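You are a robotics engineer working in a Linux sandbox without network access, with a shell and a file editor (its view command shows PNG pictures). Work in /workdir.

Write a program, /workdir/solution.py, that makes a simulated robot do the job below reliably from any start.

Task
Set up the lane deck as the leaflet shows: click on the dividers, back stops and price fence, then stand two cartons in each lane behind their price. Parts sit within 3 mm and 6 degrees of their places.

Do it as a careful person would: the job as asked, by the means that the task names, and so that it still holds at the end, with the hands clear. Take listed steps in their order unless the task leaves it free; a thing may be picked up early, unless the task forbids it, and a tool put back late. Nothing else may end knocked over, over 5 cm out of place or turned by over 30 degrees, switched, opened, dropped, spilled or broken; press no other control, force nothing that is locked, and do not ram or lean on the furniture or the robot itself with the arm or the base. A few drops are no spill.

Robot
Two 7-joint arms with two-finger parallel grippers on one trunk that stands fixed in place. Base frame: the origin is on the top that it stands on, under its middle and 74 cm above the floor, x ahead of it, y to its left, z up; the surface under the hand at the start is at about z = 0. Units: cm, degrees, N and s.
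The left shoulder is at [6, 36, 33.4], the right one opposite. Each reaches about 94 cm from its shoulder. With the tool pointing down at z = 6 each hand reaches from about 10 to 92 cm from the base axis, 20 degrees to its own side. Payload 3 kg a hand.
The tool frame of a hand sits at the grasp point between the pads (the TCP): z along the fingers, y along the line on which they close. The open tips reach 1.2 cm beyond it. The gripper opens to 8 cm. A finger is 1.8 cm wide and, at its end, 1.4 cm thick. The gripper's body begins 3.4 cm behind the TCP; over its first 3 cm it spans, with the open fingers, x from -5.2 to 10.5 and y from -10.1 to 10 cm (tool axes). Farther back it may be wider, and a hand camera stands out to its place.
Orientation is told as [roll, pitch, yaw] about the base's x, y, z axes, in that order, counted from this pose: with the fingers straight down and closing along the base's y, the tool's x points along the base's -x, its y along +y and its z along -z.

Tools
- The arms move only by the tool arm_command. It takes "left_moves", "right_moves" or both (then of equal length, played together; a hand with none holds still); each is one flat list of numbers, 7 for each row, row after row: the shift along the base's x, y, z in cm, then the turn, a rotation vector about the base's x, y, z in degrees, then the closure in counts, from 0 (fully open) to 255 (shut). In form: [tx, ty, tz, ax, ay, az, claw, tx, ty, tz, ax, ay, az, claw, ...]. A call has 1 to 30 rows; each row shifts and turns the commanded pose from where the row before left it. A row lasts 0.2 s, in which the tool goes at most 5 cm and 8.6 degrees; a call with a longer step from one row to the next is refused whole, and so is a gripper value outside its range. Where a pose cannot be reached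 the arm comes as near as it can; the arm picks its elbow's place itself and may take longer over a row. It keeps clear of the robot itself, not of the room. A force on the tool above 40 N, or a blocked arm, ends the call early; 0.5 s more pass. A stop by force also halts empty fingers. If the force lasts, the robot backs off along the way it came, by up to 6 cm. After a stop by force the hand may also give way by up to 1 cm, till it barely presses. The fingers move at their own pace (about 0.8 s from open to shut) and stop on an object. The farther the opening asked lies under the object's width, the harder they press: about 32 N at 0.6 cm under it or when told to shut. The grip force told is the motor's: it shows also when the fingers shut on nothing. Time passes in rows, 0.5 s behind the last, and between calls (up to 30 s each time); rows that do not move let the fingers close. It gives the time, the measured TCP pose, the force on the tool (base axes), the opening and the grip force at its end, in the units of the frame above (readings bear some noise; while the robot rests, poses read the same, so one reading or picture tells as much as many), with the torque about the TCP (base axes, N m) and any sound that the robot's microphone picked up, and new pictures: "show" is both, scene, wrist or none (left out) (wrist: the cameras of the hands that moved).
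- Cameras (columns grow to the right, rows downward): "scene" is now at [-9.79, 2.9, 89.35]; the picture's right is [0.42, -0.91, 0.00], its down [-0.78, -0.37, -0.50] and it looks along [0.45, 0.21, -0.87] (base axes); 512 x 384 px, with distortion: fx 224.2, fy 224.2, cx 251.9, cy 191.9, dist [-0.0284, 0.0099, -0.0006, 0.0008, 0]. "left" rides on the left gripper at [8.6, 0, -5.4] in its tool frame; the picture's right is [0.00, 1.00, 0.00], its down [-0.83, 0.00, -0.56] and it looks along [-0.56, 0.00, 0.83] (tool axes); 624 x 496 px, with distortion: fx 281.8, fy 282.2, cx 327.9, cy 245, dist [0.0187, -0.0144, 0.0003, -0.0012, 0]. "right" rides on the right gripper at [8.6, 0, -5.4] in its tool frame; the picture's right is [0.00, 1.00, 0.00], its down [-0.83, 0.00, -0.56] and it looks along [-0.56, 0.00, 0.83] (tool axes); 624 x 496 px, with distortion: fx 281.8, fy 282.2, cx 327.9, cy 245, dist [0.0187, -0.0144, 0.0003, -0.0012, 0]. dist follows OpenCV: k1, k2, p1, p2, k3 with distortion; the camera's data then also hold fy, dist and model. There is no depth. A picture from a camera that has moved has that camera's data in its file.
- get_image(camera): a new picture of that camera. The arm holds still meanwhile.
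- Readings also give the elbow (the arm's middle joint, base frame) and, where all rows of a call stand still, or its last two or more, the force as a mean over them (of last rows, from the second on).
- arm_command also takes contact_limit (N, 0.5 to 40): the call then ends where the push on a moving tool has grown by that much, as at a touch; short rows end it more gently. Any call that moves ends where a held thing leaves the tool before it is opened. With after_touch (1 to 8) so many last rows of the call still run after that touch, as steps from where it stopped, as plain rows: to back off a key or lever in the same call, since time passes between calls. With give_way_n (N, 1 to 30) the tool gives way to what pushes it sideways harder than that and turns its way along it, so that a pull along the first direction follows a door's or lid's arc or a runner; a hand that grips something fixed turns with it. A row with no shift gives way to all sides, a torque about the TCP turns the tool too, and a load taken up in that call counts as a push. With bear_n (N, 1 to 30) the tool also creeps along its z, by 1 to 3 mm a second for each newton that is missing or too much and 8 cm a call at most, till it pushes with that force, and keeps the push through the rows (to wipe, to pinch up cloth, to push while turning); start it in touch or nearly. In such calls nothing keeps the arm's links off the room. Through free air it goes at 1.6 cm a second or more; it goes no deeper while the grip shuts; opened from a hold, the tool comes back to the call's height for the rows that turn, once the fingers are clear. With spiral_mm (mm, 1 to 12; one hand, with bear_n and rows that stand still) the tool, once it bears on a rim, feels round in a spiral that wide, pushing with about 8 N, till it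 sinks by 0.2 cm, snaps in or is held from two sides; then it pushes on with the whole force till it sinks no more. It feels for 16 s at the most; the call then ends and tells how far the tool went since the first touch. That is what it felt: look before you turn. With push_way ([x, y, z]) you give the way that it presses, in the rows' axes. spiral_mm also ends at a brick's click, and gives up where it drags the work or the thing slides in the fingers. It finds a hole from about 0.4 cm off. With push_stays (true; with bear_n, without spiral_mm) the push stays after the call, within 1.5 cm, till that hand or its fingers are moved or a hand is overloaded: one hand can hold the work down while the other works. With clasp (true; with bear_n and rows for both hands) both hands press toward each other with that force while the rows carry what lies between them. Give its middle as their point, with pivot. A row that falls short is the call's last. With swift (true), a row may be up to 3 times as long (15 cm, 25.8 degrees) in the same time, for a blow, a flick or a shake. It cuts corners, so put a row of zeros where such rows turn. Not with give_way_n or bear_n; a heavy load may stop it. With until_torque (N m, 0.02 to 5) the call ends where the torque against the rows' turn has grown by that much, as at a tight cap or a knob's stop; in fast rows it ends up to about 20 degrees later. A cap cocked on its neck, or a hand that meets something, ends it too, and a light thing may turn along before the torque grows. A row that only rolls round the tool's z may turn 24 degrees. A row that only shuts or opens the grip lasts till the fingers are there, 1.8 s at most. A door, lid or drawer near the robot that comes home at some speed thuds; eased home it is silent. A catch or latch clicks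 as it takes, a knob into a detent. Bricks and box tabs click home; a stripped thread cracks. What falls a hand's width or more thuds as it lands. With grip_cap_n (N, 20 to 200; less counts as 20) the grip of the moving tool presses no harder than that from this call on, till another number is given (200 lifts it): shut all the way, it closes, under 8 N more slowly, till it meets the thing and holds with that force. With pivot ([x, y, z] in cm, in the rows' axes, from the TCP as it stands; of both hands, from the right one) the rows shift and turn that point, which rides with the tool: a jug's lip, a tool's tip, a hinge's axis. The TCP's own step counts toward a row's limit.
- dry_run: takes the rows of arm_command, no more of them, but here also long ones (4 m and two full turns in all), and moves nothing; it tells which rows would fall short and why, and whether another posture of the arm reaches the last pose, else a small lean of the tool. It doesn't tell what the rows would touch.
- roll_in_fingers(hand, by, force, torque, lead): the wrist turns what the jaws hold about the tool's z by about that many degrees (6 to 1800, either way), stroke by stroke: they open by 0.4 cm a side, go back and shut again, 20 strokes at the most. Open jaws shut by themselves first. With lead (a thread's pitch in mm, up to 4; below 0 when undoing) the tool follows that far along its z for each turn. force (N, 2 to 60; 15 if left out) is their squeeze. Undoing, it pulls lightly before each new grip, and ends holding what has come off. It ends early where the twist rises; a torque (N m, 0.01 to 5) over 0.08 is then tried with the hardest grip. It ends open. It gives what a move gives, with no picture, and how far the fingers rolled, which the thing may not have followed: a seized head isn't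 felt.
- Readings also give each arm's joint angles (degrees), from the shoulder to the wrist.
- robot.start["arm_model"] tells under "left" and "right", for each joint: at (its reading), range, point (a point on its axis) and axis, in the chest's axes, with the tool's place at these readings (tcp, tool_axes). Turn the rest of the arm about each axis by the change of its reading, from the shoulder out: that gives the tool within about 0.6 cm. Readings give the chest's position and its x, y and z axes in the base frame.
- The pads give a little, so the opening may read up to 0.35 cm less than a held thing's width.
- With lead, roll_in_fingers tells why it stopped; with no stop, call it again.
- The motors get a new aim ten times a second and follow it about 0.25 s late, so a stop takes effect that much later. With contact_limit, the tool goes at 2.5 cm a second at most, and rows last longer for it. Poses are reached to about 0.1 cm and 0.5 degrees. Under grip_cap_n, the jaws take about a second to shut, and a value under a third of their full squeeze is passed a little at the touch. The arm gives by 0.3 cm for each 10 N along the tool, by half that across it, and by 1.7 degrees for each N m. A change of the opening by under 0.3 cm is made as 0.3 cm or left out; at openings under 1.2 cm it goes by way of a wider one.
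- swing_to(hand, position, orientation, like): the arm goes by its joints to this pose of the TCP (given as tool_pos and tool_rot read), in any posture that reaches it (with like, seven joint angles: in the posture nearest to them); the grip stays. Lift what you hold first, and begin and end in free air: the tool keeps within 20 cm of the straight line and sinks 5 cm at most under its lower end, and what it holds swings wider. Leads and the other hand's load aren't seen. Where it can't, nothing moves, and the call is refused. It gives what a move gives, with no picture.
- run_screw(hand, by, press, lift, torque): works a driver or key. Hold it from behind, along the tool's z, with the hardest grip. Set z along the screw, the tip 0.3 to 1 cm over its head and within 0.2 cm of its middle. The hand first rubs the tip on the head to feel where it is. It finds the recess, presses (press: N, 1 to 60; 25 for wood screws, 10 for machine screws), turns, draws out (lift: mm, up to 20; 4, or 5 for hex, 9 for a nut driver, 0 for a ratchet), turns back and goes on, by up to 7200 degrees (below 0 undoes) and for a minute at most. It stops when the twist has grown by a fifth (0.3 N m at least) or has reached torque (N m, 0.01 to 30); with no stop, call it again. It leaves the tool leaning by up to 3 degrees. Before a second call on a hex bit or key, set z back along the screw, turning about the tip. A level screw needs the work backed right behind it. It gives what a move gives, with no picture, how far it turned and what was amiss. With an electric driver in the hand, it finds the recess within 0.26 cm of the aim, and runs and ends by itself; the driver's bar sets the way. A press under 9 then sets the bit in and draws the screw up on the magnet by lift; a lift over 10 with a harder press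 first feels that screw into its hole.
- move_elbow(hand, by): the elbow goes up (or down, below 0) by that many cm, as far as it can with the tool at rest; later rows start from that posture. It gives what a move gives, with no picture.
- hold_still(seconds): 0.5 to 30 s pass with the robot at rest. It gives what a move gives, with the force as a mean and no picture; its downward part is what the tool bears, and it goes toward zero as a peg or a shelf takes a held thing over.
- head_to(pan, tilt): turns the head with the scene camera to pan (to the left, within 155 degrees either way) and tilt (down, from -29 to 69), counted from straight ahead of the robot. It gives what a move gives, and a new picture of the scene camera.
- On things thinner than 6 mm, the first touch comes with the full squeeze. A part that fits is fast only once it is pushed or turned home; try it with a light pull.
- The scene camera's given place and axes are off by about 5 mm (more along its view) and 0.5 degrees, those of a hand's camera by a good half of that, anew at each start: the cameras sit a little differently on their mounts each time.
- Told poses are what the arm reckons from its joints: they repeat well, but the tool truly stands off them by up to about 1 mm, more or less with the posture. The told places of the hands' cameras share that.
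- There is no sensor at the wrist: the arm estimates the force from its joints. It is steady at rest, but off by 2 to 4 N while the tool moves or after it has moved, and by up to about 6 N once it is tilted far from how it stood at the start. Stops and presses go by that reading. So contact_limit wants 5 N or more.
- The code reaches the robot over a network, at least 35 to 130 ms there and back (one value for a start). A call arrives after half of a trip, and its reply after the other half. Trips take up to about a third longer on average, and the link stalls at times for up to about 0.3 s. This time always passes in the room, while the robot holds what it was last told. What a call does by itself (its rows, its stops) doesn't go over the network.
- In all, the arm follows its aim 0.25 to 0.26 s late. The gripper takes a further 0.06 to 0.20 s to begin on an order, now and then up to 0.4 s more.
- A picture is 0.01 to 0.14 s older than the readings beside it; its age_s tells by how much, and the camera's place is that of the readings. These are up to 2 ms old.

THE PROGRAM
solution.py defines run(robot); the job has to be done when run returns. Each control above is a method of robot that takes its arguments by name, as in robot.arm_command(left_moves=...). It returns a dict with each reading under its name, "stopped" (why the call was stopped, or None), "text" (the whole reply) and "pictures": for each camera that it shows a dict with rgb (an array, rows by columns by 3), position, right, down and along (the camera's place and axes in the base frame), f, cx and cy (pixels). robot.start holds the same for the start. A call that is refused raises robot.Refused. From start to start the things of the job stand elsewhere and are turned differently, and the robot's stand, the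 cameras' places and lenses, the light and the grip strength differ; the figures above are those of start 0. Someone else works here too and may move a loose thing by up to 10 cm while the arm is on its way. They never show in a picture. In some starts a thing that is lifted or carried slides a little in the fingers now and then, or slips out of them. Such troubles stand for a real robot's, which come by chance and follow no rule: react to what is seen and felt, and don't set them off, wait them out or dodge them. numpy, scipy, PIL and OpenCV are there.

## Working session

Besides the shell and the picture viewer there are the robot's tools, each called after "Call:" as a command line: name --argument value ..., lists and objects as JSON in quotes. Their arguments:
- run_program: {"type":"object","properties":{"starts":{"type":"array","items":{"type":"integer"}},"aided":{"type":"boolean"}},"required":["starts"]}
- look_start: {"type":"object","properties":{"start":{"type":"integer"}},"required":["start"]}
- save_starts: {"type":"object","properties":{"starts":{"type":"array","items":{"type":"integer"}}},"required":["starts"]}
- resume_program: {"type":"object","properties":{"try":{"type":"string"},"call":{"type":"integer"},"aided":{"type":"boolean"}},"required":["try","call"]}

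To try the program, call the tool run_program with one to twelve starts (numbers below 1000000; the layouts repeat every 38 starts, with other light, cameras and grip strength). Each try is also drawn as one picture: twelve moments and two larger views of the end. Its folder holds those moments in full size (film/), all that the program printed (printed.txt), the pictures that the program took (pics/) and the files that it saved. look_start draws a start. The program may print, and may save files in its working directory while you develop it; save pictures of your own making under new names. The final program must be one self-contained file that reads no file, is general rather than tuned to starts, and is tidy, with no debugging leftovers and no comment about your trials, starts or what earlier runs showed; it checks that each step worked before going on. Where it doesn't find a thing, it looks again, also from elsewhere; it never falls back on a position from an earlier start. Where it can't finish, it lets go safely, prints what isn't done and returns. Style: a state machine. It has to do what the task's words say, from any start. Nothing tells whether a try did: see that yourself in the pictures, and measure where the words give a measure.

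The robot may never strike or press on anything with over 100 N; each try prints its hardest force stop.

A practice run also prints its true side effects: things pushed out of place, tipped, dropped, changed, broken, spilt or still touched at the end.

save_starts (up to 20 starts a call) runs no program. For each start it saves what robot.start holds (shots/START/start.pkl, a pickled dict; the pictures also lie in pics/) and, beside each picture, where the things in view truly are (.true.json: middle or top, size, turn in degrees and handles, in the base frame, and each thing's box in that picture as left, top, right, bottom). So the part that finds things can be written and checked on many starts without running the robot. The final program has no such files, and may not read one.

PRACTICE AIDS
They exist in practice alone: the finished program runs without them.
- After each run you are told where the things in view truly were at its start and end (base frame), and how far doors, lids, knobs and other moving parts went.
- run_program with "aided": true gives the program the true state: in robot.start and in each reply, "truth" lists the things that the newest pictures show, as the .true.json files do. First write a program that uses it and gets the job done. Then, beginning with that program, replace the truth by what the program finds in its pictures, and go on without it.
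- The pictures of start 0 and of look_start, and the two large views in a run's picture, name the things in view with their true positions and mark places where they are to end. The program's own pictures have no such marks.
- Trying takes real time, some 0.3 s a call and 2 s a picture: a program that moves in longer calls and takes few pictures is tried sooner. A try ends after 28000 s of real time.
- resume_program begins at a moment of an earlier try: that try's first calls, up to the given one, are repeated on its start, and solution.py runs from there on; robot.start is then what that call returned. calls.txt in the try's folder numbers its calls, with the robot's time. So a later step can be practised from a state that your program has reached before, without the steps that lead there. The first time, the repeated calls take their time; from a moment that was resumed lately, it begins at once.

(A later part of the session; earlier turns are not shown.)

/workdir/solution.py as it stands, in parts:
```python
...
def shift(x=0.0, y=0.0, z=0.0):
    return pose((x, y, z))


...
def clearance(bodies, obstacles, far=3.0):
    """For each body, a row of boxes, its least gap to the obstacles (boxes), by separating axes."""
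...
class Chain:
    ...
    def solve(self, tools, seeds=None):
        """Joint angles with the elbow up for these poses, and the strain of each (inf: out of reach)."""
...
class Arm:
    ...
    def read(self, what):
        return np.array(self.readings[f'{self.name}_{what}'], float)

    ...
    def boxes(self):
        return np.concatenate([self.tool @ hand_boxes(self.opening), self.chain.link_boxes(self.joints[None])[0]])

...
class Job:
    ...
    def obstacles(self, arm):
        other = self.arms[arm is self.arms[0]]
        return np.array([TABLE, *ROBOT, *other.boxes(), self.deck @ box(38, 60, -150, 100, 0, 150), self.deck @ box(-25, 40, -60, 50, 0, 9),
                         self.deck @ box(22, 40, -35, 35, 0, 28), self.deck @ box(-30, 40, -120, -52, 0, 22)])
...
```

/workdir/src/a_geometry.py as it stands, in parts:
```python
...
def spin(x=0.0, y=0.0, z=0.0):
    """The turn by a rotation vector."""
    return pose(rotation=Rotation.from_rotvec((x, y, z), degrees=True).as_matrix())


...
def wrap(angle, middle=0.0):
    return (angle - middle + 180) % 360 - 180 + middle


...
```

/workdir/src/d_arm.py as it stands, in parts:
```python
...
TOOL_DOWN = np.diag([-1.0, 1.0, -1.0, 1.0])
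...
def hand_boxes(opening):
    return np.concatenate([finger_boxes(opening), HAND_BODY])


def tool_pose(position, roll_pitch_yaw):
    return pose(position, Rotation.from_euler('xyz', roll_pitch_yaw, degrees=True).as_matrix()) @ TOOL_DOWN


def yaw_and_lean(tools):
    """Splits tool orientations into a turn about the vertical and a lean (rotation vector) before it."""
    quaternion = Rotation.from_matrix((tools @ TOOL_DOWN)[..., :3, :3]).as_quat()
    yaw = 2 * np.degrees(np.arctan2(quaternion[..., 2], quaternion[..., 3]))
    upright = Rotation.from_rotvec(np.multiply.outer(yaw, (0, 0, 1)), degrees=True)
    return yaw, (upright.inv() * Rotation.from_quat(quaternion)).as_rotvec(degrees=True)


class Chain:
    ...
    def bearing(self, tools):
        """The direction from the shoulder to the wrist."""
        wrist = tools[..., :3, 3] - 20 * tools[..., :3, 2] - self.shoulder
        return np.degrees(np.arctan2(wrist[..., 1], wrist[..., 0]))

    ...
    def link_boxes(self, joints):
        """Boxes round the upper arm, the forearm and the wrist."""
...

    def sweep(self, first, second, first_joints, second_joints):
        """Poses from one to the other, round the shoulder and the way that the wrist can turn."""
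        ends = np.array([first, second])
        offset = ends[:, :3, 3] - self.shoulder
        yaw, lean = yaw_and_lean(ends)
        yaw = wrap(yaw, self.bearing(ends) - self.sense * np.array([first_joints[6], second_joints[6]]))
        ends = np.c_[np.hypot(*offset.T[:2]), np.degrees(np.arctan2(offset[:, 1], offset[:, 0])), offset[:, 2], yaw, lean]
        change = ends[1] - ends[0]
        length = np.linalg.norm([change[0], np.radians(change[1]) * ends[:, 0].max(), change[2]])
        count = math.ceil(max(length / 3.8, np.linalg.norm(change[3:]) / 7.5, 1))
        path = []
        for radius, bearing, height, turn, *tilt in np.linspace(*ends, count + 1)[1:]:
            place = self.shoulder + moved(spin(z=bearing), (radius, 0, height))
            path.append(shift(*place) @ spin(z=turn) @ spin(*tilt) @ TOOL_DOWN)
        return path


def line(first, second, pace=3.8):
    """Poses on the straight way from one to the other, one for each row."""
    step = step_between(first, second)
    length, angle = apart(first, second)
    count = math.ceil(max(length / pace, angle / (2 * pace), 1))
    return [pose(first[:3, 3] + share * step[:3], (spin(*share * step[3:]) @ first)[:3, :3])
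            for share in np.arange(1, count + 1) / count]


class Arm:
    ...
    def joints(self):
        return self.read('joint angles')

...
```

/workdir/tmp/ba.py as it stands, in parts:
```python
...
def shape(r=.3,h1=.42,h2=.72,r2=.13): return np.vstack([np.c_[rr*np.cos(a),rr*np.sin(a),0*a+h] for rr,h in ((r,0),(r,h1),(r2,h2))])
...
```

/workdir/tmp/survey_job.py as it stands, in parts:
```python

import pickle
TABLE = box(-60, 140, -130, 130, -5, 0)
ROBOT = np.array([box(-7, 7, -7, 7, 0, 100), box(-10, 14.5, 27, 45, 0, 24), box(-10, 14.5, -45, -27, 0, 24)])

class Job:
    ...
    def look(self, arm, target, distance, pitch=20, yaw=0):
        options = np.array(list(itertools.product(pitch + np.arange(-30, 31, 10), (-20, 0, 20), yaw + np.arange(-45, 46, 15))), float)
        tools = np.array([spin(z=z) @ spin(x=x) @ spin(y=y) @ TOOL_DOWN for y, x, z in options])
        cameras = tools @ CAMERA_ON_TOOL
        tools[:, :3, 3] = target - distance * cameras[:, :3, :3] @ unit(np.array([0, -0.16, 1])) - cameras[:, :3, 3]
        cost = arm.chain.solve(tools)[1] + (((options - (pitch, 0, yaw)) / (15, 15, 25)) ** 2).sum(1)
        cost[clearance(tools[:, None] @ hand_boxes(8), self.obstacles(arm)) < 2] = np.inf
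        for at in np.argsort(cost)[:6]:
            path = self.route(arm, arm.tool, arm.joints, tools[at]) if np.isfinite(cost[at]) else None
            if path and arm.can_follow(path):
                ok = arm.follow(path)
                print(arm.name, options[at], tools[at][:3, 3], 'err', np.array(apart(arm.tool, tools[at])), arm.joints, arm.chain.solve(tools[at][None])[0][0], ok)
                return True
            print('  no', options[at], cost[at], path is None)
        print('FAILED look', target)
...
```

Call:
run_program --starts '[0,8]' --aided true

```text
start 0: the program crashed; ended at 77 s after 54 calls; force stops 0; side effects: none; picture: runs/008_start0/film.png
truly, at the start (base frame, cm): rose soap carton middle [41.0, -5.6, 4.3], turned -78.0 degrees; rose soap carton middle [31.3, -19.8, 4.3], turned -89.0 degrees; air freshener carton middle [28.4, -6.6, 3.9], turned -98.0 degrees; air freshener carton middle [21.5, -3.4, 3.9], turned -84.0 degrees; flush block carton middle [50.9, -6.1, 3.5], turned -66.0 degrees; flush block carton middle [58.2, -13.3, 3.5], turned -104.0 degrees; moth ball carton middle [35.6, -3.6, 3.7], turned -92.0 degrees; moth ball carton middle [35.3, -11.4, 3.7], turned -81.0 degrees; lane divider middle [21.9, 63.4, 2.0], turned -77.0 degrees; lane divider middle [26.0, 57.8, 2.0], turned -81.0 degrees; lane divider middle [28.5, 52.0, 2.0], turned -83.0 degrees; lane divider middle [30.7, 47.2, 2.0], turned -93.0 degrees; lane divider middle [25.3, 42.6, 2.0], turned -85.0 degrees; back stop middle [37.3, 57.6, 2.8], turned -73.0 degrees; back stop middle [43.5, 48.4, 1.3], turned 141.0 degrees; back stop middle [59.2, 56.8, 2.8], turned -73.0 degrees
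truly, at the end (base frame, cm): rose soap carton middle [41.0, -5.6, 4.3], turned -78.0 degrees; rose soap carton middle [31.3, -19.8, 4.3], turned -89.0 degrees; air freshener carton middle [28.4, -6.6, 3.9], turned -98.0 degrees; air freshener carton middle [21.5, -3.4, 3.9], turned -84.0 degrees; flush block carton middle [50.9, -6.1, 3.5], turned -66.0 degrees; flush block carton middle [58.2, -13.3, 3.5], turned -104.0 degrees; moth ball carton middle [35.6, -3.6, 3.7], turned -92.0 degrees; moth ball carton middle [35.3, -11.4, 3.7], turned -81.0 degrees; lane divider middle [26.0, 57.8, 2.0], turned -81.0 degrees; lane divider middle [28.5, 52.0, 2.0], turned -83.0 degrees; lane divider middle [30.7, 47.2, 2.0], turned -93.0 degrees; lane divider middle [25.3, 42.6, 2.0], turned -85.0 degrees; back stop middle [37.3, 57.6, 2.8], turned -73.0 degrees; back stop middle [43.5, 48.4, 1.3], turned 141.0 degrees; back stop middle [59.2, 56.8, 2.8], turned -73.0 degrees; back stop middle [58.9, 47.2, 2.8], turned -63.0 degrees
ue
left [10.  0.  0.] [41.2 20.5 29.9] err [0.1 0.2] [-11.7 -24.8  31.9 143.7  16.8  68.3   9.2] [ 21.9 -20.9   0.2 144.1   4.2  66.1  20.1] True
  no [25.  0.  0.] 0.0012389971633818444 True
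  no [25.  0. 15.] 0.3608002045396302 True
  no [ 25.   0. -15.] 0.361730550901831 True
  no [15.  0.  0.] 0.4450132659880354 True
  no [35.  0.  0.] 0.4467403364995154 True
  no [15.  0. 15.] 0.8047939213478921 True
FAILED look [32.5 20.5  1.4]
  no [ 15.   0. -45.] 0.36594472984411747 True
  no [ 25.   0. -60.] 0.45269398969199187 True
  no [ 25.   0. -45.] 0.8107621748266655 True
  no [ 15.   0. -30.] 1.441564641328474 True
  no [ 15.   0. -60.] 1.6899792879117232 True
  no [ 35.   0. -60.] 1.7976364361446528 True
FAILED look [32.5 26.5  1.4]
right [15.  0. 60.] [33.6 16.5 20.6] err [0.1 0.4] [ 50.2  24.6  13.4 102.3  -5.1  69.1   6. ] [ 62.1  23.8   0.  102.7   0.6  68.6   1.9] True
right [5. 0. 0.] [32.  20.5 18.8] err [0.1 0.4] [ 57.7  23.2   7.1 108.8   2.1  50.   63.1] [ 63.8  23.2   0.5 108.5   5.6  50.5  60.7] True
right [30.  0.  0.] [36.6  0.5 28.9] err [0.1 0.1] [ 38.6   3.4   3.7 119.6  19.7  80.6  35.1] [ 41.1   3.4   1.2 119.7  19.9  80.6  34.9] True
right [30.  0.  0.] [ 36.6 -17.5  28.9] err [0.1 0.2] [ 32.8 -13.3  -7.8 138.1  10.9  82.6  21.5] [ 24.  -13.1   0.6 137.9  12.2  83.1  20.1] True
right [10.  0.  0.] [ 45.2 -15.5  29.9] err [0.1 0.4] [ 31.7 -10.5  -5.6 133.8   3.8  66.1  24.5] [ 25.6 -10.9   0.3 134.3   4.8  65.6  23.6] True
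right [10.  0.  0.] [45.2  2.5 29.9] err [0.1 0.6] [ 38.9   6.    3.8 114.7   6.5  66.6  39.4] [ 41.9   6.1   0.5 114.5   7.2  66.9  39.2] True
right [10.  0.  0.] [41.2 20.5 29.9] err [0.  0.3] [48.  25.9  9.6 87.1  4.6 72.9 55.6] [55.3 25.7  0.7 86.8  8.3 73.3 53.1] True
Traceback (most recent call last):
  File "solution.py", line 527, in run
    j.park(arm)
    ~~~~~~^^^^^
  File "solution.py", line 509, in park
    arm.follow(path)
    ~~~~~~~~~~^^^^^^
  File "solution.py", line 441, in follow
    rows = self.rows(path)
  File "solution.py", line 432, in rows
    return [[*step_between(a, b).tolist(), self.claw] for a, b in zip([self.tool, *path], path)]
                                                                      ^^^^^^^^^^^^^^^^^^
TypeError: Value after * must be an iterable, not NoneType

start 8: the program crashed; ended at 75 s after 48 calls; force stops 0; side effects: none; picture: runs/008_start8/film.png
truly, at the start (base frame, cm): rose soap carton middle [44.7, 4.6, 4.3], turned -93.0 degrees; rose soap carton middle [43.6, -4.4, 4.3], turned -97.0 degrees; air freshener carton middle [21.7, 6.1, 3.9], turned -85.0 degrees; air freshener carton middle [24.7, -7.0, 3.9], turned -73.0 degrees; flush block carton middle [51.1, 7.4, 3.5], turned -103.0 degrees; flush block carton middle [54.3, -7.2, 3.5], turned -93.0 degrees; moth ball carton middle [35.3, 6.2, 3.7], turned -85.0 degrees; moth ball carton middle [32.4, -1.6, 3.7], turned -73.0 degrees; lane divider middle [18.1, 60.2, 2.0], turned -123.0 degrees; lane divider middle [27.2, 69.9, 2.0], turned -73.0 degrees; lane divider middle [32.0, 63.3, 2.0], turned -83.0 degrees; lane divider middle [31.5, 57.1, 2.0], turned -92.0 degrees; lane divider middle [27.5, 53.7, 2.0], turned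 -89.0 degrees; back stop middle [42.8, 69.7, 2.8], turned -70.0 degrees; back stop middle [56.0, 46.6, 2.8], turned -81.0 degrees; back stop middle [53.3, 70.5, 2.8], turned -91.0 degrees
truly, at the end (base frame, cm): rose soap carton middle [44.7, 4.6, 4.3], turned -93.0 degrees; rose soap carton middle [43.6, -4.4, 4.3], turned -97.0 degrees; air freshener carton middle [21.7, 6.1, 3.9], turned -85.0 degrees; air freshener carton middle [24.7, -7.0, 3.9], turned -73.0 degrees; flush block carton middle [51.1, 7.4, 3.5], turned -103.0 degrees; flush block carton middle [54.3, -7.2, 3.5], turned -93.0 degrees; moth ball carton middle [35.3, 6.2, 3.7], turned -85.0 degrees; moth ball carton middle [32.4, -1.6, 3.7], turned -73.0 degrees; lane divider middle [18.1, 60.2, 2.0], turned -123.0 degrees; lane divider middle [27.2, 69.9, 2.0], turned -73.0 degrees; lane divider middle [32.0, 63.3, 2.0], turned -83.0 degrees; lane divider middle [31.5, 57.1, 2.0], turned -92.0 degrees; lane divider middle [27.5, 53.7, 2.0], turned -89.0 degrees; back stop middle [42.8, 69.7, 2.8], turned -70.0 degrees; back stop middle [56.0, 46.6, 2.8], turned -81.0 degrees; back stop middle [53.3, 70.5, 2.8], turned -91.0 degrees
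e
FAILED look [32.5 32.5  1.4]
  no [ 25.   0. -45.] 0.8104380474012131 True
  no [ 15.   0. -45.] 1.0377374709222535 True
  no [ 25.   0. -60.] 1.3158458848798955 True
  no [ 15.   0. -30.] 1.441712495681439 True
  no [ 35.   0. -60.] 1.7990666110235278 True
  no [ 25.   0. -30.] 1.8891973063834677 True
FAILED look [32.7 38.5  1.4]
  no [15.  0. 60.] 1.3126252742631272e-05 True
  no [15.  0. 75.] 0.36001552933924463 True
  no [15.  0. 45.] 0.3601216910503242 True
  no [ 5.  0. 60.] 0.4444464483134645 True
  no [ 5.  0. 75.] 0.8044471199614983 True
  no [ 5.  0. 45.] 0.8044638059260836 True
FAILED look [32.2 26.5  1.4]
  no [5. 0. 0.] 0.0001651677646925503 True
  no [ 5.  0. 15.] 0.3601166824389922 True
  no [  5.   0. -15.] 0.36020098362580755 True
  no [-5.  0.  0.] 0.44465975399749785 True
  no [15.  0.  0.] 0.4456249923029285 True
  no [-5.  0. 15.] 0.80462073508554 True
FAILED look [32.5 32.5  1.4]
  no [30.  0.  0.] 0.001204719819521278 True
  no [30.  0. 15.] 0.36074551460639354 True
  no [ 30.   0. -15.] 0.3617633984358822 True
right [20.  0.  0.] [30.7 12.7 29.8] err [0.2 0.1] [ 38.4   7.9  20.2 113.5  15.1  70.5  52.2] [ 56.5   7.5   1.2 113.   17.6  71.3  50.3] True
right [30.  0.  0.] [35.2 -5.3 28.9] err [0.1 0.3] [ 26.9  -4.5  11.  128.9  19.1  80.6  30.2] [ 37.2  -4.4   1.  128.9  18.4  80.4  31.1] True
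right [10.  0.  0.] [43.9 -4.  29.9] err [0.  0.2] [ 26.2  -2.4  11.8 125.    7.2  65.5  34.4] [ 37.5  -2.4   0.5 125.    6.8  65.4  34.8] True
right [10.  0.  0.] [44.6 14.  29.9] err [0.1 0.5] [39.4 20.3 12.5 95.5  3.4 71.1 50.6] [49.7 19.7  0.6 95.7  7.9 71.2 47.3] True
right [0. 0. 0.] [36.  32.1 29.1] err [0.  0.2] [57.7 40.  13.1 66.8 -8.7 73.9 70. ] [66.2 39.5 -0.  66.7  0.  73.8 66.2] True
Traceback (most recent call last):
  File "solution.py", line 527, in run
    j.park(arm)
    ~~~~~~^^^^^
  File "solution.py", line 509, in park
    arm.follow(path)
    ~~~~~~~~~~^^^^^^
  File "solution.py", line 441, in follow
    rows = self.rows(path)
  File "solution.py", line 432, in rows
    return [[*step_between(a, b).tolist(), self.claw] for a, b in zip([self.tool, *path], path)]
                                                                      ^^^^^^^^^^^^^^^^^^
TypeError: Value after * must be an iterable, not NoneType
```

```bash
cd /workdir; head -30 runs/008_start0/printed.txt | cut -c1-200; cat > tmp/a.py <<'EOF'
exec(open('solution.py').read())
np.set_printoptions(suppress=True,linewidth=200,precision=1)
class R: start=pickle.load(open('shots/0/start.pkl','rb'))
j=Job(R); j.deck=shift(33.5,20.5)
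for a in j.arms:
    q=a.chain.solve([a.rest])[0][0]; j.readings[a.name+'_joint angles']=q; j.readings[a.name+'_tool_pos']=a.rest[:3,3]; j.readings[a.name+'_tool_rot']=(0,0,70*a.side)
a=j.arms[1]; O=j.obstacles(a)
print([clearance([a.boxes()[-2:]],[o])[0].round(1) for o in O])
print([clearance([a.boxes()[:-3]],[o])[0].round(1) for o in O])
EOF
python3 tmp/a.py
```

```text
deck [33.5 20.5]
left [25.  0.  0.] [38.  20.5 26.9] err [0.1 0.5] [-11.2 -16.7  31.6 141.6  15.9  77.9  10.5] [ 20.8 -14.5   0.5 142.    9.2  76.1  17.1] True
left [ 15.   0. -60.] [33.6 24.5 20.6] err [0.1 0.3] [  0.4 -28.6  28.6 163.3   5.9  54.8 -39.6] [ 27.  -25.5  -0.5 163.3 -10.2  55.3 -26.6] True
left [15.  0. 45.] [34.  16.1 20.6] err [0.1 0.4] [ -7.4 -26.9  39.5 159.8  40.   53.4  45.7] [ 29.4 -21.3   1.  161.4  21.   45.8  59.8] True
left [15.  0.  0.] [35.1 20.5 18.6] err [0.  0.3] [ -7.7 -18.8  34.7 157.5  20.9  54.3   9.5] [ 25.  -16.    0.4 158.3   8.3  51.6  19.5] True
left [30.  0.  0.] [36.6 40.5 28.9] err [0.1 0.7] [-24.1 -21.   17.1 144.3   0.9  85.1  -9.7] [ -6.2 -19.7  -0.1 143.9  -3.2  85.7  -5.2] True
left [30.  0.  0.] [36.6 58.5 28.9] err [0.  0.6] [-34.1  -9.7   4.6 134.4 -13.4  82.6 -24.8] [-28.4 -10.   -0.7 134.8 -14.3  82.2 -23.7] True
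left [10.  0.  0.] [45.2 56.5 29.9] err [0.1 0.5] [-30.9 -10.9   5.  134.3  -4.3  65.4 -24. ] [-25.6 -10.8  -0.3 134.3  -4.8  65.6 -23.6] True
left [10.  0.  0.] [45.2 38.5 29.9] err [0.  0.2] [-22.6 -20.1  18.3 142.2   5.9  66.9  -8.7] [ -3.3 -18.9  -0.  142.2  -0.6  66.7  -3.1] True
left [10.  0.  0.] [41.2 20.5 29.9] err [0.1 0.2] [-11.7 -24.8  31.9 143.7  16.8  68.3   9.2] [ 21.9 -20.9   0.2 144.1   4.2  66.1  20.1] True
  no [25.  0.  0.] 0.0012389971633818444 True
  no [25.  0. 15.] 0.3608002045396302 True
  no [ 25.   0. -15.] 0.361730550901831 True
  no [15.  0.  0.] 0.4450132659880354 True
  no [35.  0.  0.] 0.4467403364995154 True
  no [15.  0. 15.] 0.8047939213478921 True
FAILED look [32.5 20.5  1.4]
  no [ 15.   0. -45.] 0.36594472984411747 True
  no [ 25.   0. -60.] 0.45269398969199187 True
  no [ 25.   0. -45.] 0.8107621748266655 True
  no [ 15.   0. -30.] 1.441564641328474 True
  no [ 15.   0. -60.] 1.6899792879117232 True
  no [ 35.   0. -60.] 1.7976364361446528 True
FAILED look [32.5 26.5  1.4]
right [15.  0. 60.] [33.6 16.5 20.6] err [0.1 0.4] [ 50.2  24.6  13.4 102.3  -5.1  69.1   6. ] [ 62.1  23.8   0.  102.7   0.6  68.6   1.9] True
right [5. 0. 0.] [32.  20.5 18.8] err [0.1 0.4] [ 57.7  23.2   7.1 108.8   2.1  50.   63.1] [ 63.8  23.2   0.5 108.5   5.6  50.5  60.7] True
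right [30.  0.  0.] [36.6  0.5 28.9] err [0.1 0.1] [ 38.6   3.4   3.7 119.6  19.7  80.6  35.1] [ 41.1   3.4   1.2 119.7  19.9  80.6  34.9] True
right [30.  0.  0.] [ 36.6 -17.5  28.9] err [0.1 0.2] [ 32.8 -13.3  -7.8 138.1  10.9  82.6  21.5] [ 24.  -13.1   0.6 137.9  12.2  83.1  20.1] True
right [10.  0.  0.] [ 45.2 -15.5  29.9] err [0.1 0.4] [ 31.7 -10.5  -5.6 133.8   3.8  66.1  24.5] [ 25.6 -10.9   0.3 134.3   4.8  65.6  23.6] True
right [10.  0.  0.] [45.2  2.5 29.9] err [0.1 0.6] [ 38.9   6.    3.8 114.7   6.5  66.6  39.4] [ 41.9   6.1   0.5 114.5   7.2  66.9  39.2] True
[np.float64(3.0), np.float64(3.0), np.float64(3.0), np.float64(3.0), np.float64(3.0), np.float64(3.0), np.float64(3.0), np.float64(3.0), np.float64(3.0), np.float64(3.0), np.float64(3.0), np.float64(3.0), np.float64(3.0), np.float64(3.0), np.float64(3.0), np.float64(3.0), np.float64(3.0), np.float64(3.0), np.float64(3.0), np.float64(3.0), np.float64(3.0), np.float64(3.0)]
[np.float64(3.0), np.float64(3.0), np.float64(3.0), np.float64(3.0), np.float64(3.0), np.float64(3.0), np.float64(3.0), np.float64(3.0), np.float64(3.0), np.float64(3.0), np.float64(3.0), np.float64(3.0), np.float64(3.0), np.float64(3.0), np.float64(3.0), np.float64(3.0), np.float64(3.0), np.float64(3.0), np.float64(3.0), np.float64(3.0), np.float64(3.0), np.float64(3.0)]
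```

```bash
cd /workdir; cat >> tmp/a.py <<'EOF'
g=tool_pose((38,20.5,26.9),(0,25,0))
first=a.chain.solve([a.tool],a.joints[None])[0][0]; last=a.chain.solve([g])[0][0]
P=a.chain.sweep(a.tool,g,first,last); q,s=a.chain.solve(P)
print(np.c_[np.array(P)[:,:3,3],q,s,clearance(np.array(P)[:,None]@hand_boxes(8),O),clearance(a.chain.link_boxes(q)[:,1:],O)][::2])
print(a.tool,first)
EOF
python3 tmp/a.py | tail -n +3
```

```text
[[ 14.3 -74.2  39.1 -77.7 -29.6  -0.  139.2  -0.1  71.   -9.3   0.    3.    3. ]
 [ 19.1 -74.1  38.5 -71.1 -26.5  -0.  137.2  -0.2  71.   -5.9   0.    3.    3. ]
 [ 23.9 -73.5  37.9 -64.5 -23.3  -0.  135.1  -0.2  71.1  -2.6   0.    3.    3. ]
 [ 28.7 -72.3  37.4 -58.  -20.1  -0.  132.9   0.   71.3   0.6   0.    3.    3. ]
 [ 33.5 -70.4  36.8 -51.6 -17.    0.  130.7   0.4  71.6   3.7   0.    3.    3. ]
 [ 38.1 -67.9  36.2 -45.2 -14.    0.  128.3   0.8  72.    6.7   0.    3.    3. ]
 [ 42.5 -64.7  35.6 -38.9 -10.9   0.1 125.9   1.4  72.5   9.6   0.    3.    3. ]
 [ 46.6 -61.   35.  -32.6  -7.9   0.1 123.4   2.1  73.1  12.4   0.    3.    3. ]
 [ 50.3 -56.7  34.5 -26.3  -5.    0.2 120.8   2.9  73.7  15.2   0.    3.    3. ]
 [ 53.6 -51.9  33.9 -20.1  -2.    0.2 118.1   3.8  74.4  17.9   0.    3.    3. ]
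 [ 56.3 -46.6  33.3 -13.9   0.8   0.3 115.5   4.7  75.1  20.6   0.    2.6   3. ]
 [ 58.4 -40.9  32.7  -7.7   3.7   0.4 112.8   5.8  75.8  23.2   0.   -0.    1.5]
 [ 59.9 -34.8  32.1  -1.5   6.5   0.4 110.    7.   76.5  25.8   0.   -2.    0. ]
 [ 60.6 -28.5  31.6   4.6   9.2   0.5 107.2   8.2  77.2  28.4   0.   -3.3  -1.1]
 [ 60.6 -22.   31.   10.7  11.9   0.6 104.4   9.4  77.9  31.    0.   -3.8  -2.2]
 [ 59.7 -15.4  30.4  16.8  14.6   0.7 101.6  10.8  78.5  33.6   0.   -3.5  -2.5]
 [ 58.1  -8.8  29.8  22.9  17.2   0.9  98.8  12.2  79.1  36.1   0.   -2.3  -1.8]
 [ 55.7  -2.3  29.2  29.   19.8   1.   96.   13.6  79.6  38.7   0.   -0.3  -0.3]
 [ 52.4   4.   28.6  35.1  22.4   1.1  93.2  15.1  80.   41.3   0.    1.2   2.2]
 [ 48.4   9.9  28.1  41.2  24.9   1.3  90.5  16.6  80.4  43.8   0.    1.9   3. ]
 [ 43.5  15.5  27.5  47.3  27.4   1.4  87.7  18.1  80.6  46.4   0.    3.    3. ]
 [ 38.   20.5  26.9  53.4  29.8   1.6  85.   19.7  80.7  49.    0.    3.    3. ]]
[[ -0.3   0.9   0.   12. ]
 [  0.9   0.3   0.  -74. ]
 [  0.    0.   -1.   39.4]
 [  0.    0.    0.    1. ]] [-81.  -31.2  -0.  140.1  -0.   71.1 -11. ]
```

```bash
cd /workdir; python3 - <<'EOF'
s=open('src/d_arm.py').read()
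i=s.index("    def sweep("); k=s.index("def line(")
s=s[:i]+'''    def sweep(self, first, second, first_joints, second_joints):
        """Poses from one to the other, round the shoulder and the way that the wrist can turn."""
        ends = np.array([first, second])
        yaw, lean = yaw_and_lean(ends)
        yaw = wrap(yaw, self.bearing(ends) - self.sense * np.array([first_joints[6], second_joints[6]]))
        way = np.linspace(*ends[:, :3, 3], 400) - self.shoulder
        radius = np.hypot(way[:, :1], way[:, 1:2])
        way[:, :2] *= np.maximum(1, np.linspace(*np.minimum(radius[[0, -1]], 38), 400) / radius)
        gone = np.r_[0, np.cumsum(np.linalg.norm(np.diff(way, axis=0), axis=1) + 1e-9)]
        turns = np.c_[yaw, lean]
        count = math.ceil(max(gone[-1] / 3.8, np.linalg.norm(turns[1] - turns[0]) / 7.5, 1))
        places = np.transpose([np.interp(np.linspace(0, gone[-1], count + 1), gone, column) for column in way.T])
        return [shift(*self.shoulder + place) @ spin(z=turn[0]) @ spin(*turn[1:]) @ TOOL_DOWN
                for place, turn in zip(places, np.linspace(*turns, count + 1))][1:]


'''+s[k:]
open('src/d_arm.py','w').write(s)
s=open('tmp/survey_job.py').read()
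s=s.replace("print(arm.name, options","note(arm.name, options").replace("print('  no'","note('  no'").replace("import pickle\n","import pickle\ndef note(*a): print(*a, file=open('notes.txt','a'))\n")
open('tmp/survey_job.py','w').write(s)
EOF
cat src/a_geometry.py src/b_deck.py src/d_arm.py tmp/survey_job.py > solution.py; python3 tmp/a.py | tail -n +3 | head -18 | cut -c1-100
```

```text
[[ 15.2 -72.9  38.5 -75.9 -31.4  -0.  141.3  -0.1  70.9  -8.1   0.    3.    3. ]
 [ 22.2 -70.4  37.3 -64.8 -30.   -0.  141.7  -0.1  70.7  -1.5   0.    3.    3. ]
 [ 28.6 -66.6  36.5 -53.7 -28.7   0.  141.5   0.4  71.2   4.9   0.    3.    3. ]
 [ 34.2 -61.5  36.  -42.8 -27.5   0.  141.1   1.2  71.9  11.    0.    3.    3. ]
 [ 38.6 -55.5  35.5 -32.1 -26.4   0.1 140.7   2.3  72.6  16.8   0.    3.    3. ]
 [ 41.8 -48.8  35.1 -21.5 -25.4   0.1 140.3   3.8  73.2  22.4   0.    3.    3. ]
 [ 43.6 -41.5  34.7 -11.1 -24.6   0.2 140.2   5.5  73.6  27.8   0.    3.    3. ]
 [ 44.  -34.   34.3  -0.7 -23.9   0.3 140.2   7.4  73.7  33.    0.    3.    3. ]
 [ 42.9 -26.6  33.8   9.5 -23.5   0.4 140.6   9.6  73.5  37.9   0.    3.    3. ]
 [ 40.3 -19.6  33.2  19.7 -23.1   0.5 141.3  11.9  72.7  42.6   0.    3.    3. ]
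 [ 36.5 -13.2  32.3  29.9 -22.8   0.6 142.5  14.5  71.2  47.    0.    3.    3. ]
 [ 31.5  -7.8  30.9  39.9 -22.3   0.8 144.5  17.3  68.6  50.9   0.    3.    3. ]
 [ 32.1  -1.   29.8  45.3 -11.2   1.2 135.6  19.2  67.2  50.8   0.    3.    3. ]
 [ 34.1   6.1  28.8  48.7   1.9   1.4 122.   19.9  68.9  49.8   0.    3.    3. ]
 [ 36.   13.3  27.9  51.3  15.1   1.5 105.8  20.   73.3  49.1   0.    3.    3. ]
 [ 38.   20.5  26.9  53.4  29.8   1.6  85.   19.7  80.7  49.    0.    3.    3. ]]
[[ -0.3   0.9   0.   12. ]
 [  0.9   0.3   0.  -74. ]
```

Call:
run_program --starts '[0,8,18,24,25,9,19,14]' --aided true

```text
start 0: the program ran to its end; ended at 85 s after 61 calls; force stops 0; side effects: none; picture: runs/009_start0/film.png
truly, at the start (base frame, cm): rose soap carton middle [41.0, -5.6, 4.3], turned -78.0 degrees; rose soap carton middle [31.3, -19.8, 4.3], turned -89.0 degrees; air freshener carton middle [28.4, -6.6, 3.9], turned -98.0 degrees; air freshener carton middle [21.5, -3.4, 3.9], turned -84.0 degrees; flush block carton middle [50.9, -6.1, 3.5], turned -66.0 degrees; flush block carton middle [58.2, -13.3, 3.5], turned -104.0 degrees; moth ball carton middle [35.6, -3.6, 3.7], turned -92.0 degrees; moth ball carton middle [35.3, -11.4, 3.7], turned -81.0 degrees; lane divider middle [21.9, 63.4, 2.0], turned -77.0 degrees; lane divider middle [26.0, 57.8, 2.0], turned -81.0 degrees; lane divider middle [28.5, 52.0, 2.0], turned -83.0 degrees; lane divider middle [30.7, 47.2, 2.0], turned -93.0 degrees; lane divider middle [25.3, 42.6, 2.0], turned -85.0 degrees; back stop middle [37.3, 57.6, 2.8], turned -73.0 degrees; back stop middle [43.5, 48.4, 1.3], turned 141.0 degrees; back stop middle [59.2, 56.8, 2.8], turned -73.0 degrees
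truly, at the end (base frame, cm): rose soap carton middle [41.0, -5.6, 4.3], turned -78.0 degrees; rose soap carton middle [31.3, -19.8, 4.3], turned -89.0 degrees; air freshener carton middle [28.4, -6.6, 3.9], turned -98.0 degrees; air freshener carton middle [21.5, -3.4, 3.9], turned -84.0 degrees; flush block carton middle [50.9, -6.1, 3.5], turned -66.0 degrees; flush block carton middle [58.2, -13.3, 3.5], turned -104.0 degrees; moth ball carton middle [35.6, -3.6, 3.7], turned -92.0 degrees; moth ball carton middle [35.3, -11.4, 3.7], turned -81.0 degrees; lane divider middle [26.0, 57.8, 2.0], turned -81.0 degrees; lane divider middle [28.5, 52.0, 2.0], turned -83.0 degrees; lane divider middle [30.7, 47.2, 2.0], turned -93.0 degrees; lane divider middle [25.3, 42.6, 2.0], turned -85.0 degrees; back stop middle [37.3, 57.6, 2.8], turned -73.0 degrees; back stop middle [43.5, 48.4, 1.3], turned 141.0 degrees; back stop middle [59.2, 56.8, 2.8], turned -73.0 degrees; back stop middle [58.9, 47.2, 2.8], turned -63.0 degrees
deck [33.5 20.5]
CAL (array([33.3, 21. ]), [[0.14, 0.12, 0.32, 0.0, -0.11, 0.19], [0.01, -0.37, 0.18, -0.08, 0.12, 0.2]]) 85.4

start 8: the program ran to its end; ended at 83 s after 61 calls; force stops 0; side effects: none; picture: runs/009_start8/film.png
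truly, at the start (base frame, cm): rose soap carton middle [44.7, 4.6, 4.3], turned -93.0 degrees; rose soap carton middle [43.6, -4.4, 4.3], turned -97.0 degrees; air freshener carton middle [21.7, 6.1, 3.9], turned -85.0 degrees; air freshener carton middle [24.7, -7.0, 3.9], turned -73.0 degrees; flush block carton middle [51.1, 7.4, 3.5], turned -103.0 degrees; flush block carton middle [54.3, -7.2, 3.5], turned -93.0 degrees; moth ball carton middle [35.3, 6.2, 3.7], turned -85.0 degrees; moth ball carton middle [32.4, -1.6, 3.7], turned -73.0 degrees; lane divider middle [18.1, 60.2, 2.0], turned -123.0 degrees; lane divider middle [27.2, 69.9, 2.0], turned -73.0 degrees; lane divider middle [32.0, 63.3, 2.0], turned -83.0 degrees; lane divider middle [31.5, 57.1, 2.0], turned -92.0 degrees; lane divider middle [27.5, 53.7, 2.0], turned -89.0 degrees; back stop middle [42.8, 69.7, 2.8], turned -70.0 degrees; back stop middle [56.0, 46.6, 2.8], turned -81.0 degrees; back stop middle [53.3, 70.5, 2.8], turned -91.0 degrees
truly, at the end (base frame, cm): rose soap carton middle [44.7, 4.6, 4.3], turned -93.0 degrees; rose soap carton middle [43.6, -4.4, 4.3], turned -97.0 degrees; air freshener carton middle [21.7, 6.1, 3.9], turned -85.0 degrees; air freshener carton middle [24.7, -7.0, 3.9], turned -73.0 degrees; flush block carton middle [51.1, 7.4, 3.5], turned -103.0 degrees; flush block carton middle [54.3, -7.2, 3.5], turned -93.0 degrees; moth ball carton middle [35.3, 6.2, 3.7], turned -85.0 degrees; moth ball carton middle [32.4, -1.6, 3.7], turned -73.0 degrees; lane divider middle [18.1, 60.2, 2.0], turned -123.0 degrees; lane divider middle [27.2, 69.9, 2.0], turned -73.0 degrees; lane divider middle [32.0, 63.3, 2.0], turned -83.0 degrees; lane divider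 middle [31.5, 57.1, 2.0], turned -92.0 degrees; lane divider middle [27.5, 53.7, 2.0], turned -89.0 degrees; back stop middle [42.8, 69.7, 2.8], turned -70.0 degrees; back stop middle [56.0, 46.6, 2.8], turned -81.0 degrees; back stop middle [53.3, 70.5, 2.8], turned -91.0 degrees
deck [33.4 32.5]
CAL (array([33.3, 30.9]), [[0.02, -0.06, 0.64, -0.21, 0.31, 0.01], [0.31, -0.16, -0.03, 0.06, 0.08, 0.18]]) 83.2

start 18: the program ran to its end; ended at 87 s after 61 calls; force stops 0; side effects: none; picture: runs/009_start18/film.png
truly, at the start (base frame, cm): rose soap carton middle [36.1, -8.1, 4.3], turned -153.0 degrees; rose soap carton middle [34.7, -15.1, 4.3], turned -94.0 degrees; air freshener carton middle [16.5, -8.5, 3.9], turned -49.0 degrees; air freshener carton middle [9.3, -19.8, 3.9], turned -96.0 degrees; flush block carton middle [43.6, -8.3, 3.5], turned -95.0 degrees; flush block carton middle [44.1, -19.8, 3.5], turned -99.0 degrees; moth ball carton middle [26.8, -7.6, 3.7], turned -91.0 degrees; moth ball carton middle [27.5, -19.1, 3.7], turned -87.0 degrees; lane divider middle [27.4, 56.2, 2.0], turned -85.0 degrees; lane divider middle [24.4, 52.0, 2.0], turned -86.0 degrees; lane divider middle [25.0, 46.1, 2.0], turned -88.0 degrees; lane divider middle [28.6, 42.2, 2.0], turned -87.0 degrees; lane divider middle [26.3, 38.1, 2.0], turned -87.0 degrees; back stop middle [38.4, 55.9, 2.8], turned -74.0 degrees; back stop middle [38.1, 42.8, 2.8], turned -83.0 degrees; back stop middle [49.1, 53.2, 2.8], turned -101.0 degrees
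truly, at the end (base frame, cm): rose soap carton middle [36.1, -8.1, 4.3], turned -153.0 degrees; rose soap carton middle [34.7, -15.1, 4.3], turned -94.0 degrees; air freshener carton middle [16.5, -8.5, 3.9], turned -49.0 degrees; air freshener carton middle [9.3, -19.8, 3.9], turned -96.0 degrees; flush block carton middle [43.6, -8.3, 3.5], turned -95.0 degrees; flush block carton middle [44.1, -19.8, 3.5], turned -99.0 degrees; moth ball carton middle [26.8, -7.6, 3.7], turned -91.0 degrees; moth ball carton middle [27.5, -19.1, 3.7], turned -87.0 degrees; lane divider middle [27.4, 56.2, 2.0], turned -85.0 degrees; lane divider middle [24.4, 52.0, 2.0], turned -86.0 degrees; lane divider middle [25.0, 46.1, 2.0], turned -88.0 degrees; lane divider middle [28.6, 42.2, 2.0], turned -87.0 degrees; lane divider middle [26.3, 38.1, 2.0], turned -87.0 degrees; back stop middle [38.4, 55.9, 2.8], turned -74.0 degrees; back stop middle [38.1, 42.8, 2.8], turned -83.0 degrees; back stop middle [49.1, 53.2, 2.8], turned -101.0 degrees
deck [26.9 15.5]
CAL (array([28.4, 16. ]), [[-0.15, 0.27, -0.54, -0.03, 0.06, 0.06], [0.04, -0.45, 0.31, 0.03, -0.05, 0.2]]) 86.5

start 24: the program ran to its end; ended at 86 s after 59 calls; force stops 0; side effects: none; picture: runs/009_start24/film.png
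truly, at the start (base frame, cm): rose soap carton middle [36.5, -29.3, 4.3], turned -77.0 degrees; rose soap carton middle [39.2, -41.4, 4.3], turned -90.0 degrees; air freshener carton middle [23.5, -31.4, 3.9], turned -123.0 degrees; air freshener carton middle [20.8, -41.9, 3.9], turned -98.0 degrees; flush block carton middle [43.3, -31.8, 3.5], turned -90.0 degrees; flush block carton middle [51.6, -40.4, 3.5], turned -99.0 degrees; moth ball carton middle [29.4, -28.6, 3.7], turned -90.0 degrees; moth ball carton middle [30.2, -40.7, 3.7], turned -23.0 degrees; lane divider middle [25.3, 37.5, 2.0], turned -74.0 degrees; lane divider middle [27.6, 31.4, 2.0], turned -83.0 degrees; lane divider middle [21.6, 26.3, 2.0], turned -85.0 degrees; lane divider middle [26.2, 22.0, 2.0], turned -87.0 degrees; lane divider middle [14.8, 17.6, 2.0], turned -95.0 degrees; back stop middle [35.7, 36.7, 2.8], turned -90.0 degrees; back stop middle [38.1, 23.1, 2.8], turned -93.0 degrees; back stop middle [47.6, 32.3, 2.8], turned -112.0 degrees
truly, at the end (base frame, cm): rose soap carton middle [36.5, -29.3, 4.3], turned -77.0 degrees; rose soap carton middle [39.2, -41.4, 4.3], turned -90.0 degrees; air freshener carton middle [23.5, -31.4, 3.9], turned -123.0 degrees; flush block carton middle [43.3, -31.8, 3.5], turned -90.0 degrees; flush block carton middle [51.6, -40.4, 3.5], turned -99.0 degrees; moth ball carton middle [29.4, -28.6, 3.7], turned -90.0 degrees; moth ball carton middle [30.2, -40.7, 3.7], turned -23.0 degrees; lane divider middle [25.3, 37.5, 2.0], turned -74.0 degrees; lane divider middle [27.6, 31.4, 2.0], turned -83.0 degrees; lane divider middle [21.6, 26.3, 2.0], turned -85.0 degrees; lane divider middle [26.2, 22.0, 2.0], turned -87.0 degrees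; lane divider middle [14.8, 17.6, 2.0], turned -95.0 degrees; back stop middle [35.7, 36.7, 2.8], turned -90.0 degrees; back stop middle [38.1, 23.1, 2.8], turned -93.0 degrees; back stop middle [47.6, 32.3, 2.8], turned -112.0 degrees; back stop middle [44.3, 16.9, 2.8], turned -97.0 degrees
deck [29.4 -5. ]
CAL (array([28.5, -3.9]), [[0.16, -0.06, -0.02, 0.09, -0.02, -0.06], [-0.37, -0.06, -0.07, -0.14, -0.04, 0.07]]) 86.2

start 25: the program ran to its end; ended at 80 s after 59 calls; force stops 0; side effects: none; picture: runs/009_start25/film.png
truly, at the start (base frame, cm): rose soap carton middle [42.9, -23.0, 4.3], turned -75.0 degrees; rose soap carton middle [41.7, -34.4, 4.3], turned -91.0 degrees; air freshener carton middle [20.7, -21.6, 3.9], turned -50.0 degrees; air freshener carton middle [20.7, -36.5, 3.9], turned -55.0 degrees; flush block carton middle [49.6, -24.7, 3.5], turned -102.0 degrees; flush block carton middle [47.9, -37.6, 3.5], turned -91.0 degrees; moth ball carton middle [35.0, -25.5, 3.7], turned 45.0 degrees; moth ball carton middle [34.5, -35.9, 3.7], turned -109.0 degrees; lane divider middle [31.7, 41.9, 2.0], turned -91.0 degrees; lane divider middle [24.4, 36.4, 2.0], turned -83.0 degrees; lane divider middle [29.6, 31.2, 2.0], turned -92.0 degrees; lane divider middle [31.3, 26.7, 2.0], turned -85.0 degrees; lane divider middle [30.3, 22.2, 2.0], turned -86.0 degrees; back stop middle [43.9, 35.8, 1.3], turned 20.0 degrees; back stop middle [44.5, 28.2, 2.8], turned -83.0 degrees; back stop middle [57.8, 23.7, 2.8], turned -86.0 degrees
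truly, at the end (base frame, cm): rose soap carton middle [42.9, -23.0, 4.3], turned -75.0 degrees; rose soap carton middle [41.7, -34.4, 4.3], turned -91.0 degrees; air freshener carton middle [20.7, -21.6, 3.9], turned -50.0 degrees; air freshener carton middle [20.7, -36.5, 3.9], turned -55.0 degrees; flush block carton middle [49.6, -24.7, 3.5], turned -102.0 degrees; flush block carton middle [47.9, -37.6, 3.5], turned -91.0 degrees; moth ball carton middle [35.0, -25.5, 3.7], turned 45.0 degrees; moth ball carton middle [34.5, -35.9, 3.7], turned -109.0 degrees; lane divider middle [31.7, 41.9, 2.0], turned -91.0 degrees; lane divider middle [24.4, 36.4, 2.0], turned -83.0 degrees; lane divider middle [29.6, 31.2, 2.0], turned -92.0 degrees; lane divider middle [31.3, 26.7, 2.0], turned -85.0 degrees; lane divider middle [30.3, 22.2, 2.0], turned -86.0 degrees; back stop middle [43.9, 35.8, 1.3], turned 20.0 degrees; back stop middle [44.5, 28.2, 2.8], turned -83.0 degrees; back stop middle [57.8, 23.7, 2.8], turned -86.0 degrees
deck [33.5  1. ]
CAL (array([33.3,  1.1]), [[0.18, 0.12, -0.49, 0.13, 0.24, 0.21], [0.05, 0.24, -0.17, -0.02, 0.0, 0.14]]) 79.5

start 9: the program ran to its end; ended at 78 s after 61 calls; force stops 0; side effects: none; picture: runs/009_start9/film.png
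truly, at the start (base frame, cm): rose soap carton middle [47.0, 14.7, 4.3], turned -91.0 degrees; rose soap carton middle [39.6, -5.2, 4.3], turned 22.0 degrees; air freshener carton middle [20.7, 6.4, 3.9], turned -74.0 degrees; air freshener carton middle [15.1, -4.6, 3.9], turned -80.0 degrees; flush block carton middle [46.2, 5.6, 3.5], turned -113.0 degrees; flush block carton middle [39.5, 6.5, 3.5], turned -89.0 degrees; moth ball carton middle [32.1, 7.5, 3.7], turned -101.0 degrees; moth ball carton middle [33.0, 0.9, 3.7], turned 1.0 degrees; lane divider middle [26.2, 70.9, 2.0], turned -91.0 degrees; lane divider middle [28.4, 66.4, 2.0], turned -94.0 degrees; lane divider middle [31.0, 62.3, 2.0], turned -93.0 degrees; lane divider middle [29.7, 57.1, 2.0], turned -87.0 degrees; lane divider middle [30.3, 52.3, 2.0], turned -93.0 degrees; back stop middle [40.4, 64.4, 2.8], turned -93.0 degrees; back stop middle [42.1, 56.8, 2.8], turned -107.0 degrees; back stop middle [62.5, 59.9, 2.8], turned -68.0 degrees
truly, at the end (base frame, cm): rose soap carton middle [47.0, 14.7, 4.3], turned -91.0 degrees; rose soap carton middle [39.6, -5.2, 4.3], turned 22.0 degrees; air freshener carton middle [20.7, 6.4, 3.9], turned -74.0 degrees; air freshener carton middle [15.1, -4.6, 3.9], turned -80.0 degrees; flush block carton middle [46.2, 5.6, 3.5], turned -113.0 degrees; flush block carton middle [39.5, 6.5, 3.5], turned -89.0 degrees; moth ball carton middle [32.1, 7.5, 3.7], turned -101.0 degrees; moth ball carton middle [33.0, 0.9, 3.7], turned 1.0 degrees; lane divider middle [26.2, 70.9, 2.0], turned -91.0 degrees; lane divider middle [28.4, 66.4, 2.0], turned -94.0 degrees; lane divider middle [31.0, 62.3, 2.0], turned -93.0 degrees; lane divider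 middle [29.7, 57.1, 2.0], turned -87.0 degrees; lane divider middle [30.3, 52.3, 2.0], turned -93.0 degrees; back stop middle [40.4, 64.4, 2.8], turned -93.0 degrees; back stop middle [42.1, 56.8, 2.8], turned -107.0 degrees; back stop middle [62.5, 59.9, 2.8], turned -68.0 degrees
deck [32.4 32.5]
CAL (array([33.4, 30.9]), [[-0.05, 0.24, 0.19, 0.4, -0.27, 0.07], [0.04, 0.13, 0.36, 0.22, 0.01, 0.03]]) 78.0

start 19: the program ran to its end; ended at 79 s after 59 calls; force stops 0; side effects: none; picture: runs/009_start19/film.png
truly, at the start (base frame, cm): rose soap carton middle [43.8, -12.5, 4.3], turned -82.0 degrees; rose soap carton middle [41.5, -22.5, 4.3], turned -132.0 degrees; air freshener carton middle [13.9, -4.0, 3.9], turned -106.0 degrees; air freshener carton middle [26.2, -21.7, 3.9], turned -66.0 degrees; flush block carton middle [52.3, -11.3, 3.5], turned -116.0 degrees; flush block carton middle [53.5, -26.3, 3.5], turned -62.0 degrees; moth ball carton middle [34.8, -12.2, 3.7], turned -74.0 degrees; moth ball carton middle [32.5, -23.4, 3.7], turned -99.0 degrees; lane divider middle [25.6, 52.9, 2.0], turned -63.0 degrees; lane divider middle [31.1, 46.5, 2.0], turned -87.0 degrees; lane divider middle [29.7, 42.0, 2.0], turned -93.0 degrees; lane divider middle [33.3, 37.2, 2.0], turned -81.0 degrees; lane divider middle [25.8, 32.4, 2.0], turned -84.0 degrees; back stop middle [43.0, 50.8, 2.8], turned -96.0 degrees; back stop middle [45.0, 28.1, 2.8], turned -104.0 degrees; back stop middle [62.7, 42.8, 2.8], turned -87.0 degrees
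truly, at the end (base frame, cm): rose soap carton middle [43.8, -12.5, 4.3], turned -82.0 degrees; rose soap carton middle [41.5, -22.5, 4.3], turned -132.0 degrees; air freshener carton middle [13.9, -4.0, 3.9], turned -106.0 degrees; air freshener carton middle [26.2, -21.7, 3.9], turned -66.0 degrees; flush block carton middle [52.3, -11.3, 3.5], turned -116.0 degrees; flush block carton middle [53.5, -26.3, 3.5], turned -62.0 degrees; moth ball carton middle [34.8, -12.2, 3.7], turned -74.0 degrees; moth ball carton middle [32.5, -23.4, 3.7], turned -99.0 degrees; lane divider middle [31.1, 46.5, 2.0], turned -87.0 degrees; lane divider middle [29.7, 42.0, 2.0], turned -93.0 degrees; lane divider middle [33.3, 37.2, 2.0], turned -81.0 degrees; lane divider middle [25.8, 32.4, 2.0], turned -84.0 degrees; back stop middle [43.0, 50.8, 2.8], turned -96.0 degrees; back stop middle [45.0, 28.1, 2.8], turned -104.0 degrees; back stop middle [62.7, 42.8, 2.8], turned -87.0 degrees; back stop middle [58.5, 35.5, 2.8], turned -62.0 degrees
deck [34.4 11. ]
CAL (array([33.3, 11.1]), [[0.19, -0.07, 0.07, -0.07, 0.51, 0.29], [-0.03, 0.37, -0.09, -0.28, 0.51, 0.03]]) 79.0

start 14: the program ran to its end; ended at 81 s after 59 calls; force stops 0; side effects: none; picture: runs/009_start14/film.png
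truly, at the start (base frame, cm): rose soap carton middle [42.3, -23.4, 4.3], turned 143.0 degrees; rose soap carton middle [55.8, -30.0, 4.3], turned -75.0 degrees; air freshener carton middle [25.6, -23.6, 3.9], turned -94.0 degrees; air freshener carton middle [13.4, -22.7, 3.9], turned -85.0 degrees; flush block carton middle [48.8, -20.0, 3.5], turned -90.0 degrees; flush block carton middle [37.5, -43.3, 3.5], turned -99.0 degrees; moth ball carton middle [35.0, -24.5, 3.7], turned -111.0 degrees; moth ball carton middle [33.6, -34.9, 3.7], turned 9.0 degrees; lane divider middle [39.8, 43.0, 2.0], turned -93.0 degrees; lane divider middle [28.3, 37.7, 2.0], turned -104.0 degrees; lane divider middle [34.1, 32.2, 2.0], turned -91.0 degrees; lane divider middle [26.6, 26.6, 2.0], turned -89.0 degrees; lane divider middle [32.4, 22.9, 2.0], turned -86.0 degrees; back stop middle [55.9, 26.7, 2.8], turned -103.0 degrees; back stop middle [44.2, 25.9, 2.8], turned -91.0 degrees; back stop middle [62.5, 29.3, 2.8], turned -115.0 degrees
truly, at the end (base frame, cm): rose soap carton middle [42.3, -23.4, 4.3], turned 143.0 degrees; rose soap carton middle [55.8, -30.0, 4.3], turned -75.0 degrees; air freshener carton middle [25.6, -23.6, 3.9], turned -94.0 degrees; air freshener carton middle [13.4, -22.7, 3.9], turned -85.0 degrees; flush block carton middle [48.8, -20.0, 3.5], turned -90.0 degrees; flush block carton middle [37.5, -43.3, 3.5], turned -99.0 degrees; moth ball carton middle [35.0, -24.5, 3.7], turned -111.0 degrees; moth ball carton middle [33.6, -34.9, 3.7], turned 9.0 degrees; lane divider middle [39.8, 43.0, 2.0], turned -93.0 degrees; lane divider middle [28.3, 37.7, 2.0], turned -104.0 degrees; lane divider middle [34.1, 32.2, 2.0], turned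 -91.0 degrees; lane divider middle [26.6, 26.6, 2.0], turned -89.0 degrees; lane divider middle [32.4, 22.9, 2.0], turned -86.0 degrees; back stop middle [55.9, 26.7, 2.8], turned -103.0 degrees; back stop middle [44.2, 25.9, 2.8], turned -91.0 degrees; back stop middle [62.5, 29.3, 2.8], turned -115.0 degrees
deck [34.  1.]
CAL (array([33.5,  1. ]), [[-0.09, 0.38, 0.37, -0.16, 0.13, 0.3], [0.12, -0.17, 0.24, 0.4, 0.15, -0.11]]) 80.8
```

```bash
cd /workdir; cat > dev/common.py <<'EOF'
import pickle,glob,time,sys,os
def load_src(g,parts):
    for f in parts: exec(compile(open('/workdir/src/%s.py'%f).read(),f,'exec'),g)
    g['np'].set_printoptions(suppress=True,linewidth=200,precision=2)
def L(f): return pickle.load(open(f,'rb'))
def mont(ims,cols,scale=1,out='/workdir/tmp/m.png'):
    import cv2,numpy as np
    ims=[cv2.resize(np.uint8(np.clip(i,0,255)),None,fx=scale,fy=scale,interpolation=cv2.INTER_AREA if scale<1 else cv2.INTER_CUBIC) for i in ims]
    ims=[i if i.ndim==3 else np.dstack([i]*3) for i in ims]
    h=max(i.shape[0] for i in ims);w=max(i.shape[1] for i in ims)
    ims=[cv2.copyMakeBorder(i,0,h-i.shape[0],0,w-i.shape[1],0) for i in ims]
    while len(ims)%cols: ims.append(np.zeros_like(ims[0]))
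    cv2.imwrite(out,np.vstack([np.hstack(ims[i:i+cols]) for i in range(0,len(ims),cols)])[:,:,::-1])
EOF
grep -c "no \|FAIL" runs/009*/notes.txt; python3 - <<'EOF'
from dev.common import *
log,deck,cal=L('runs/009_start0/log.pkl')
mont([e['pic']['rgb'] for e in log[1:]],5,0.55)
EOF
```

```text
runs/009_start0/notes.txt:0
runs/009_start14/notes.txt:0
runs/009_start18/notes.txt:0
runs/009_start19/notes.txt:0
runs/009_start24/notes.txt:0
runs/009_start25/notes.txt:0
runs/009_start8/notes.txt:0
runs/009_start9/notes.txt:0
```

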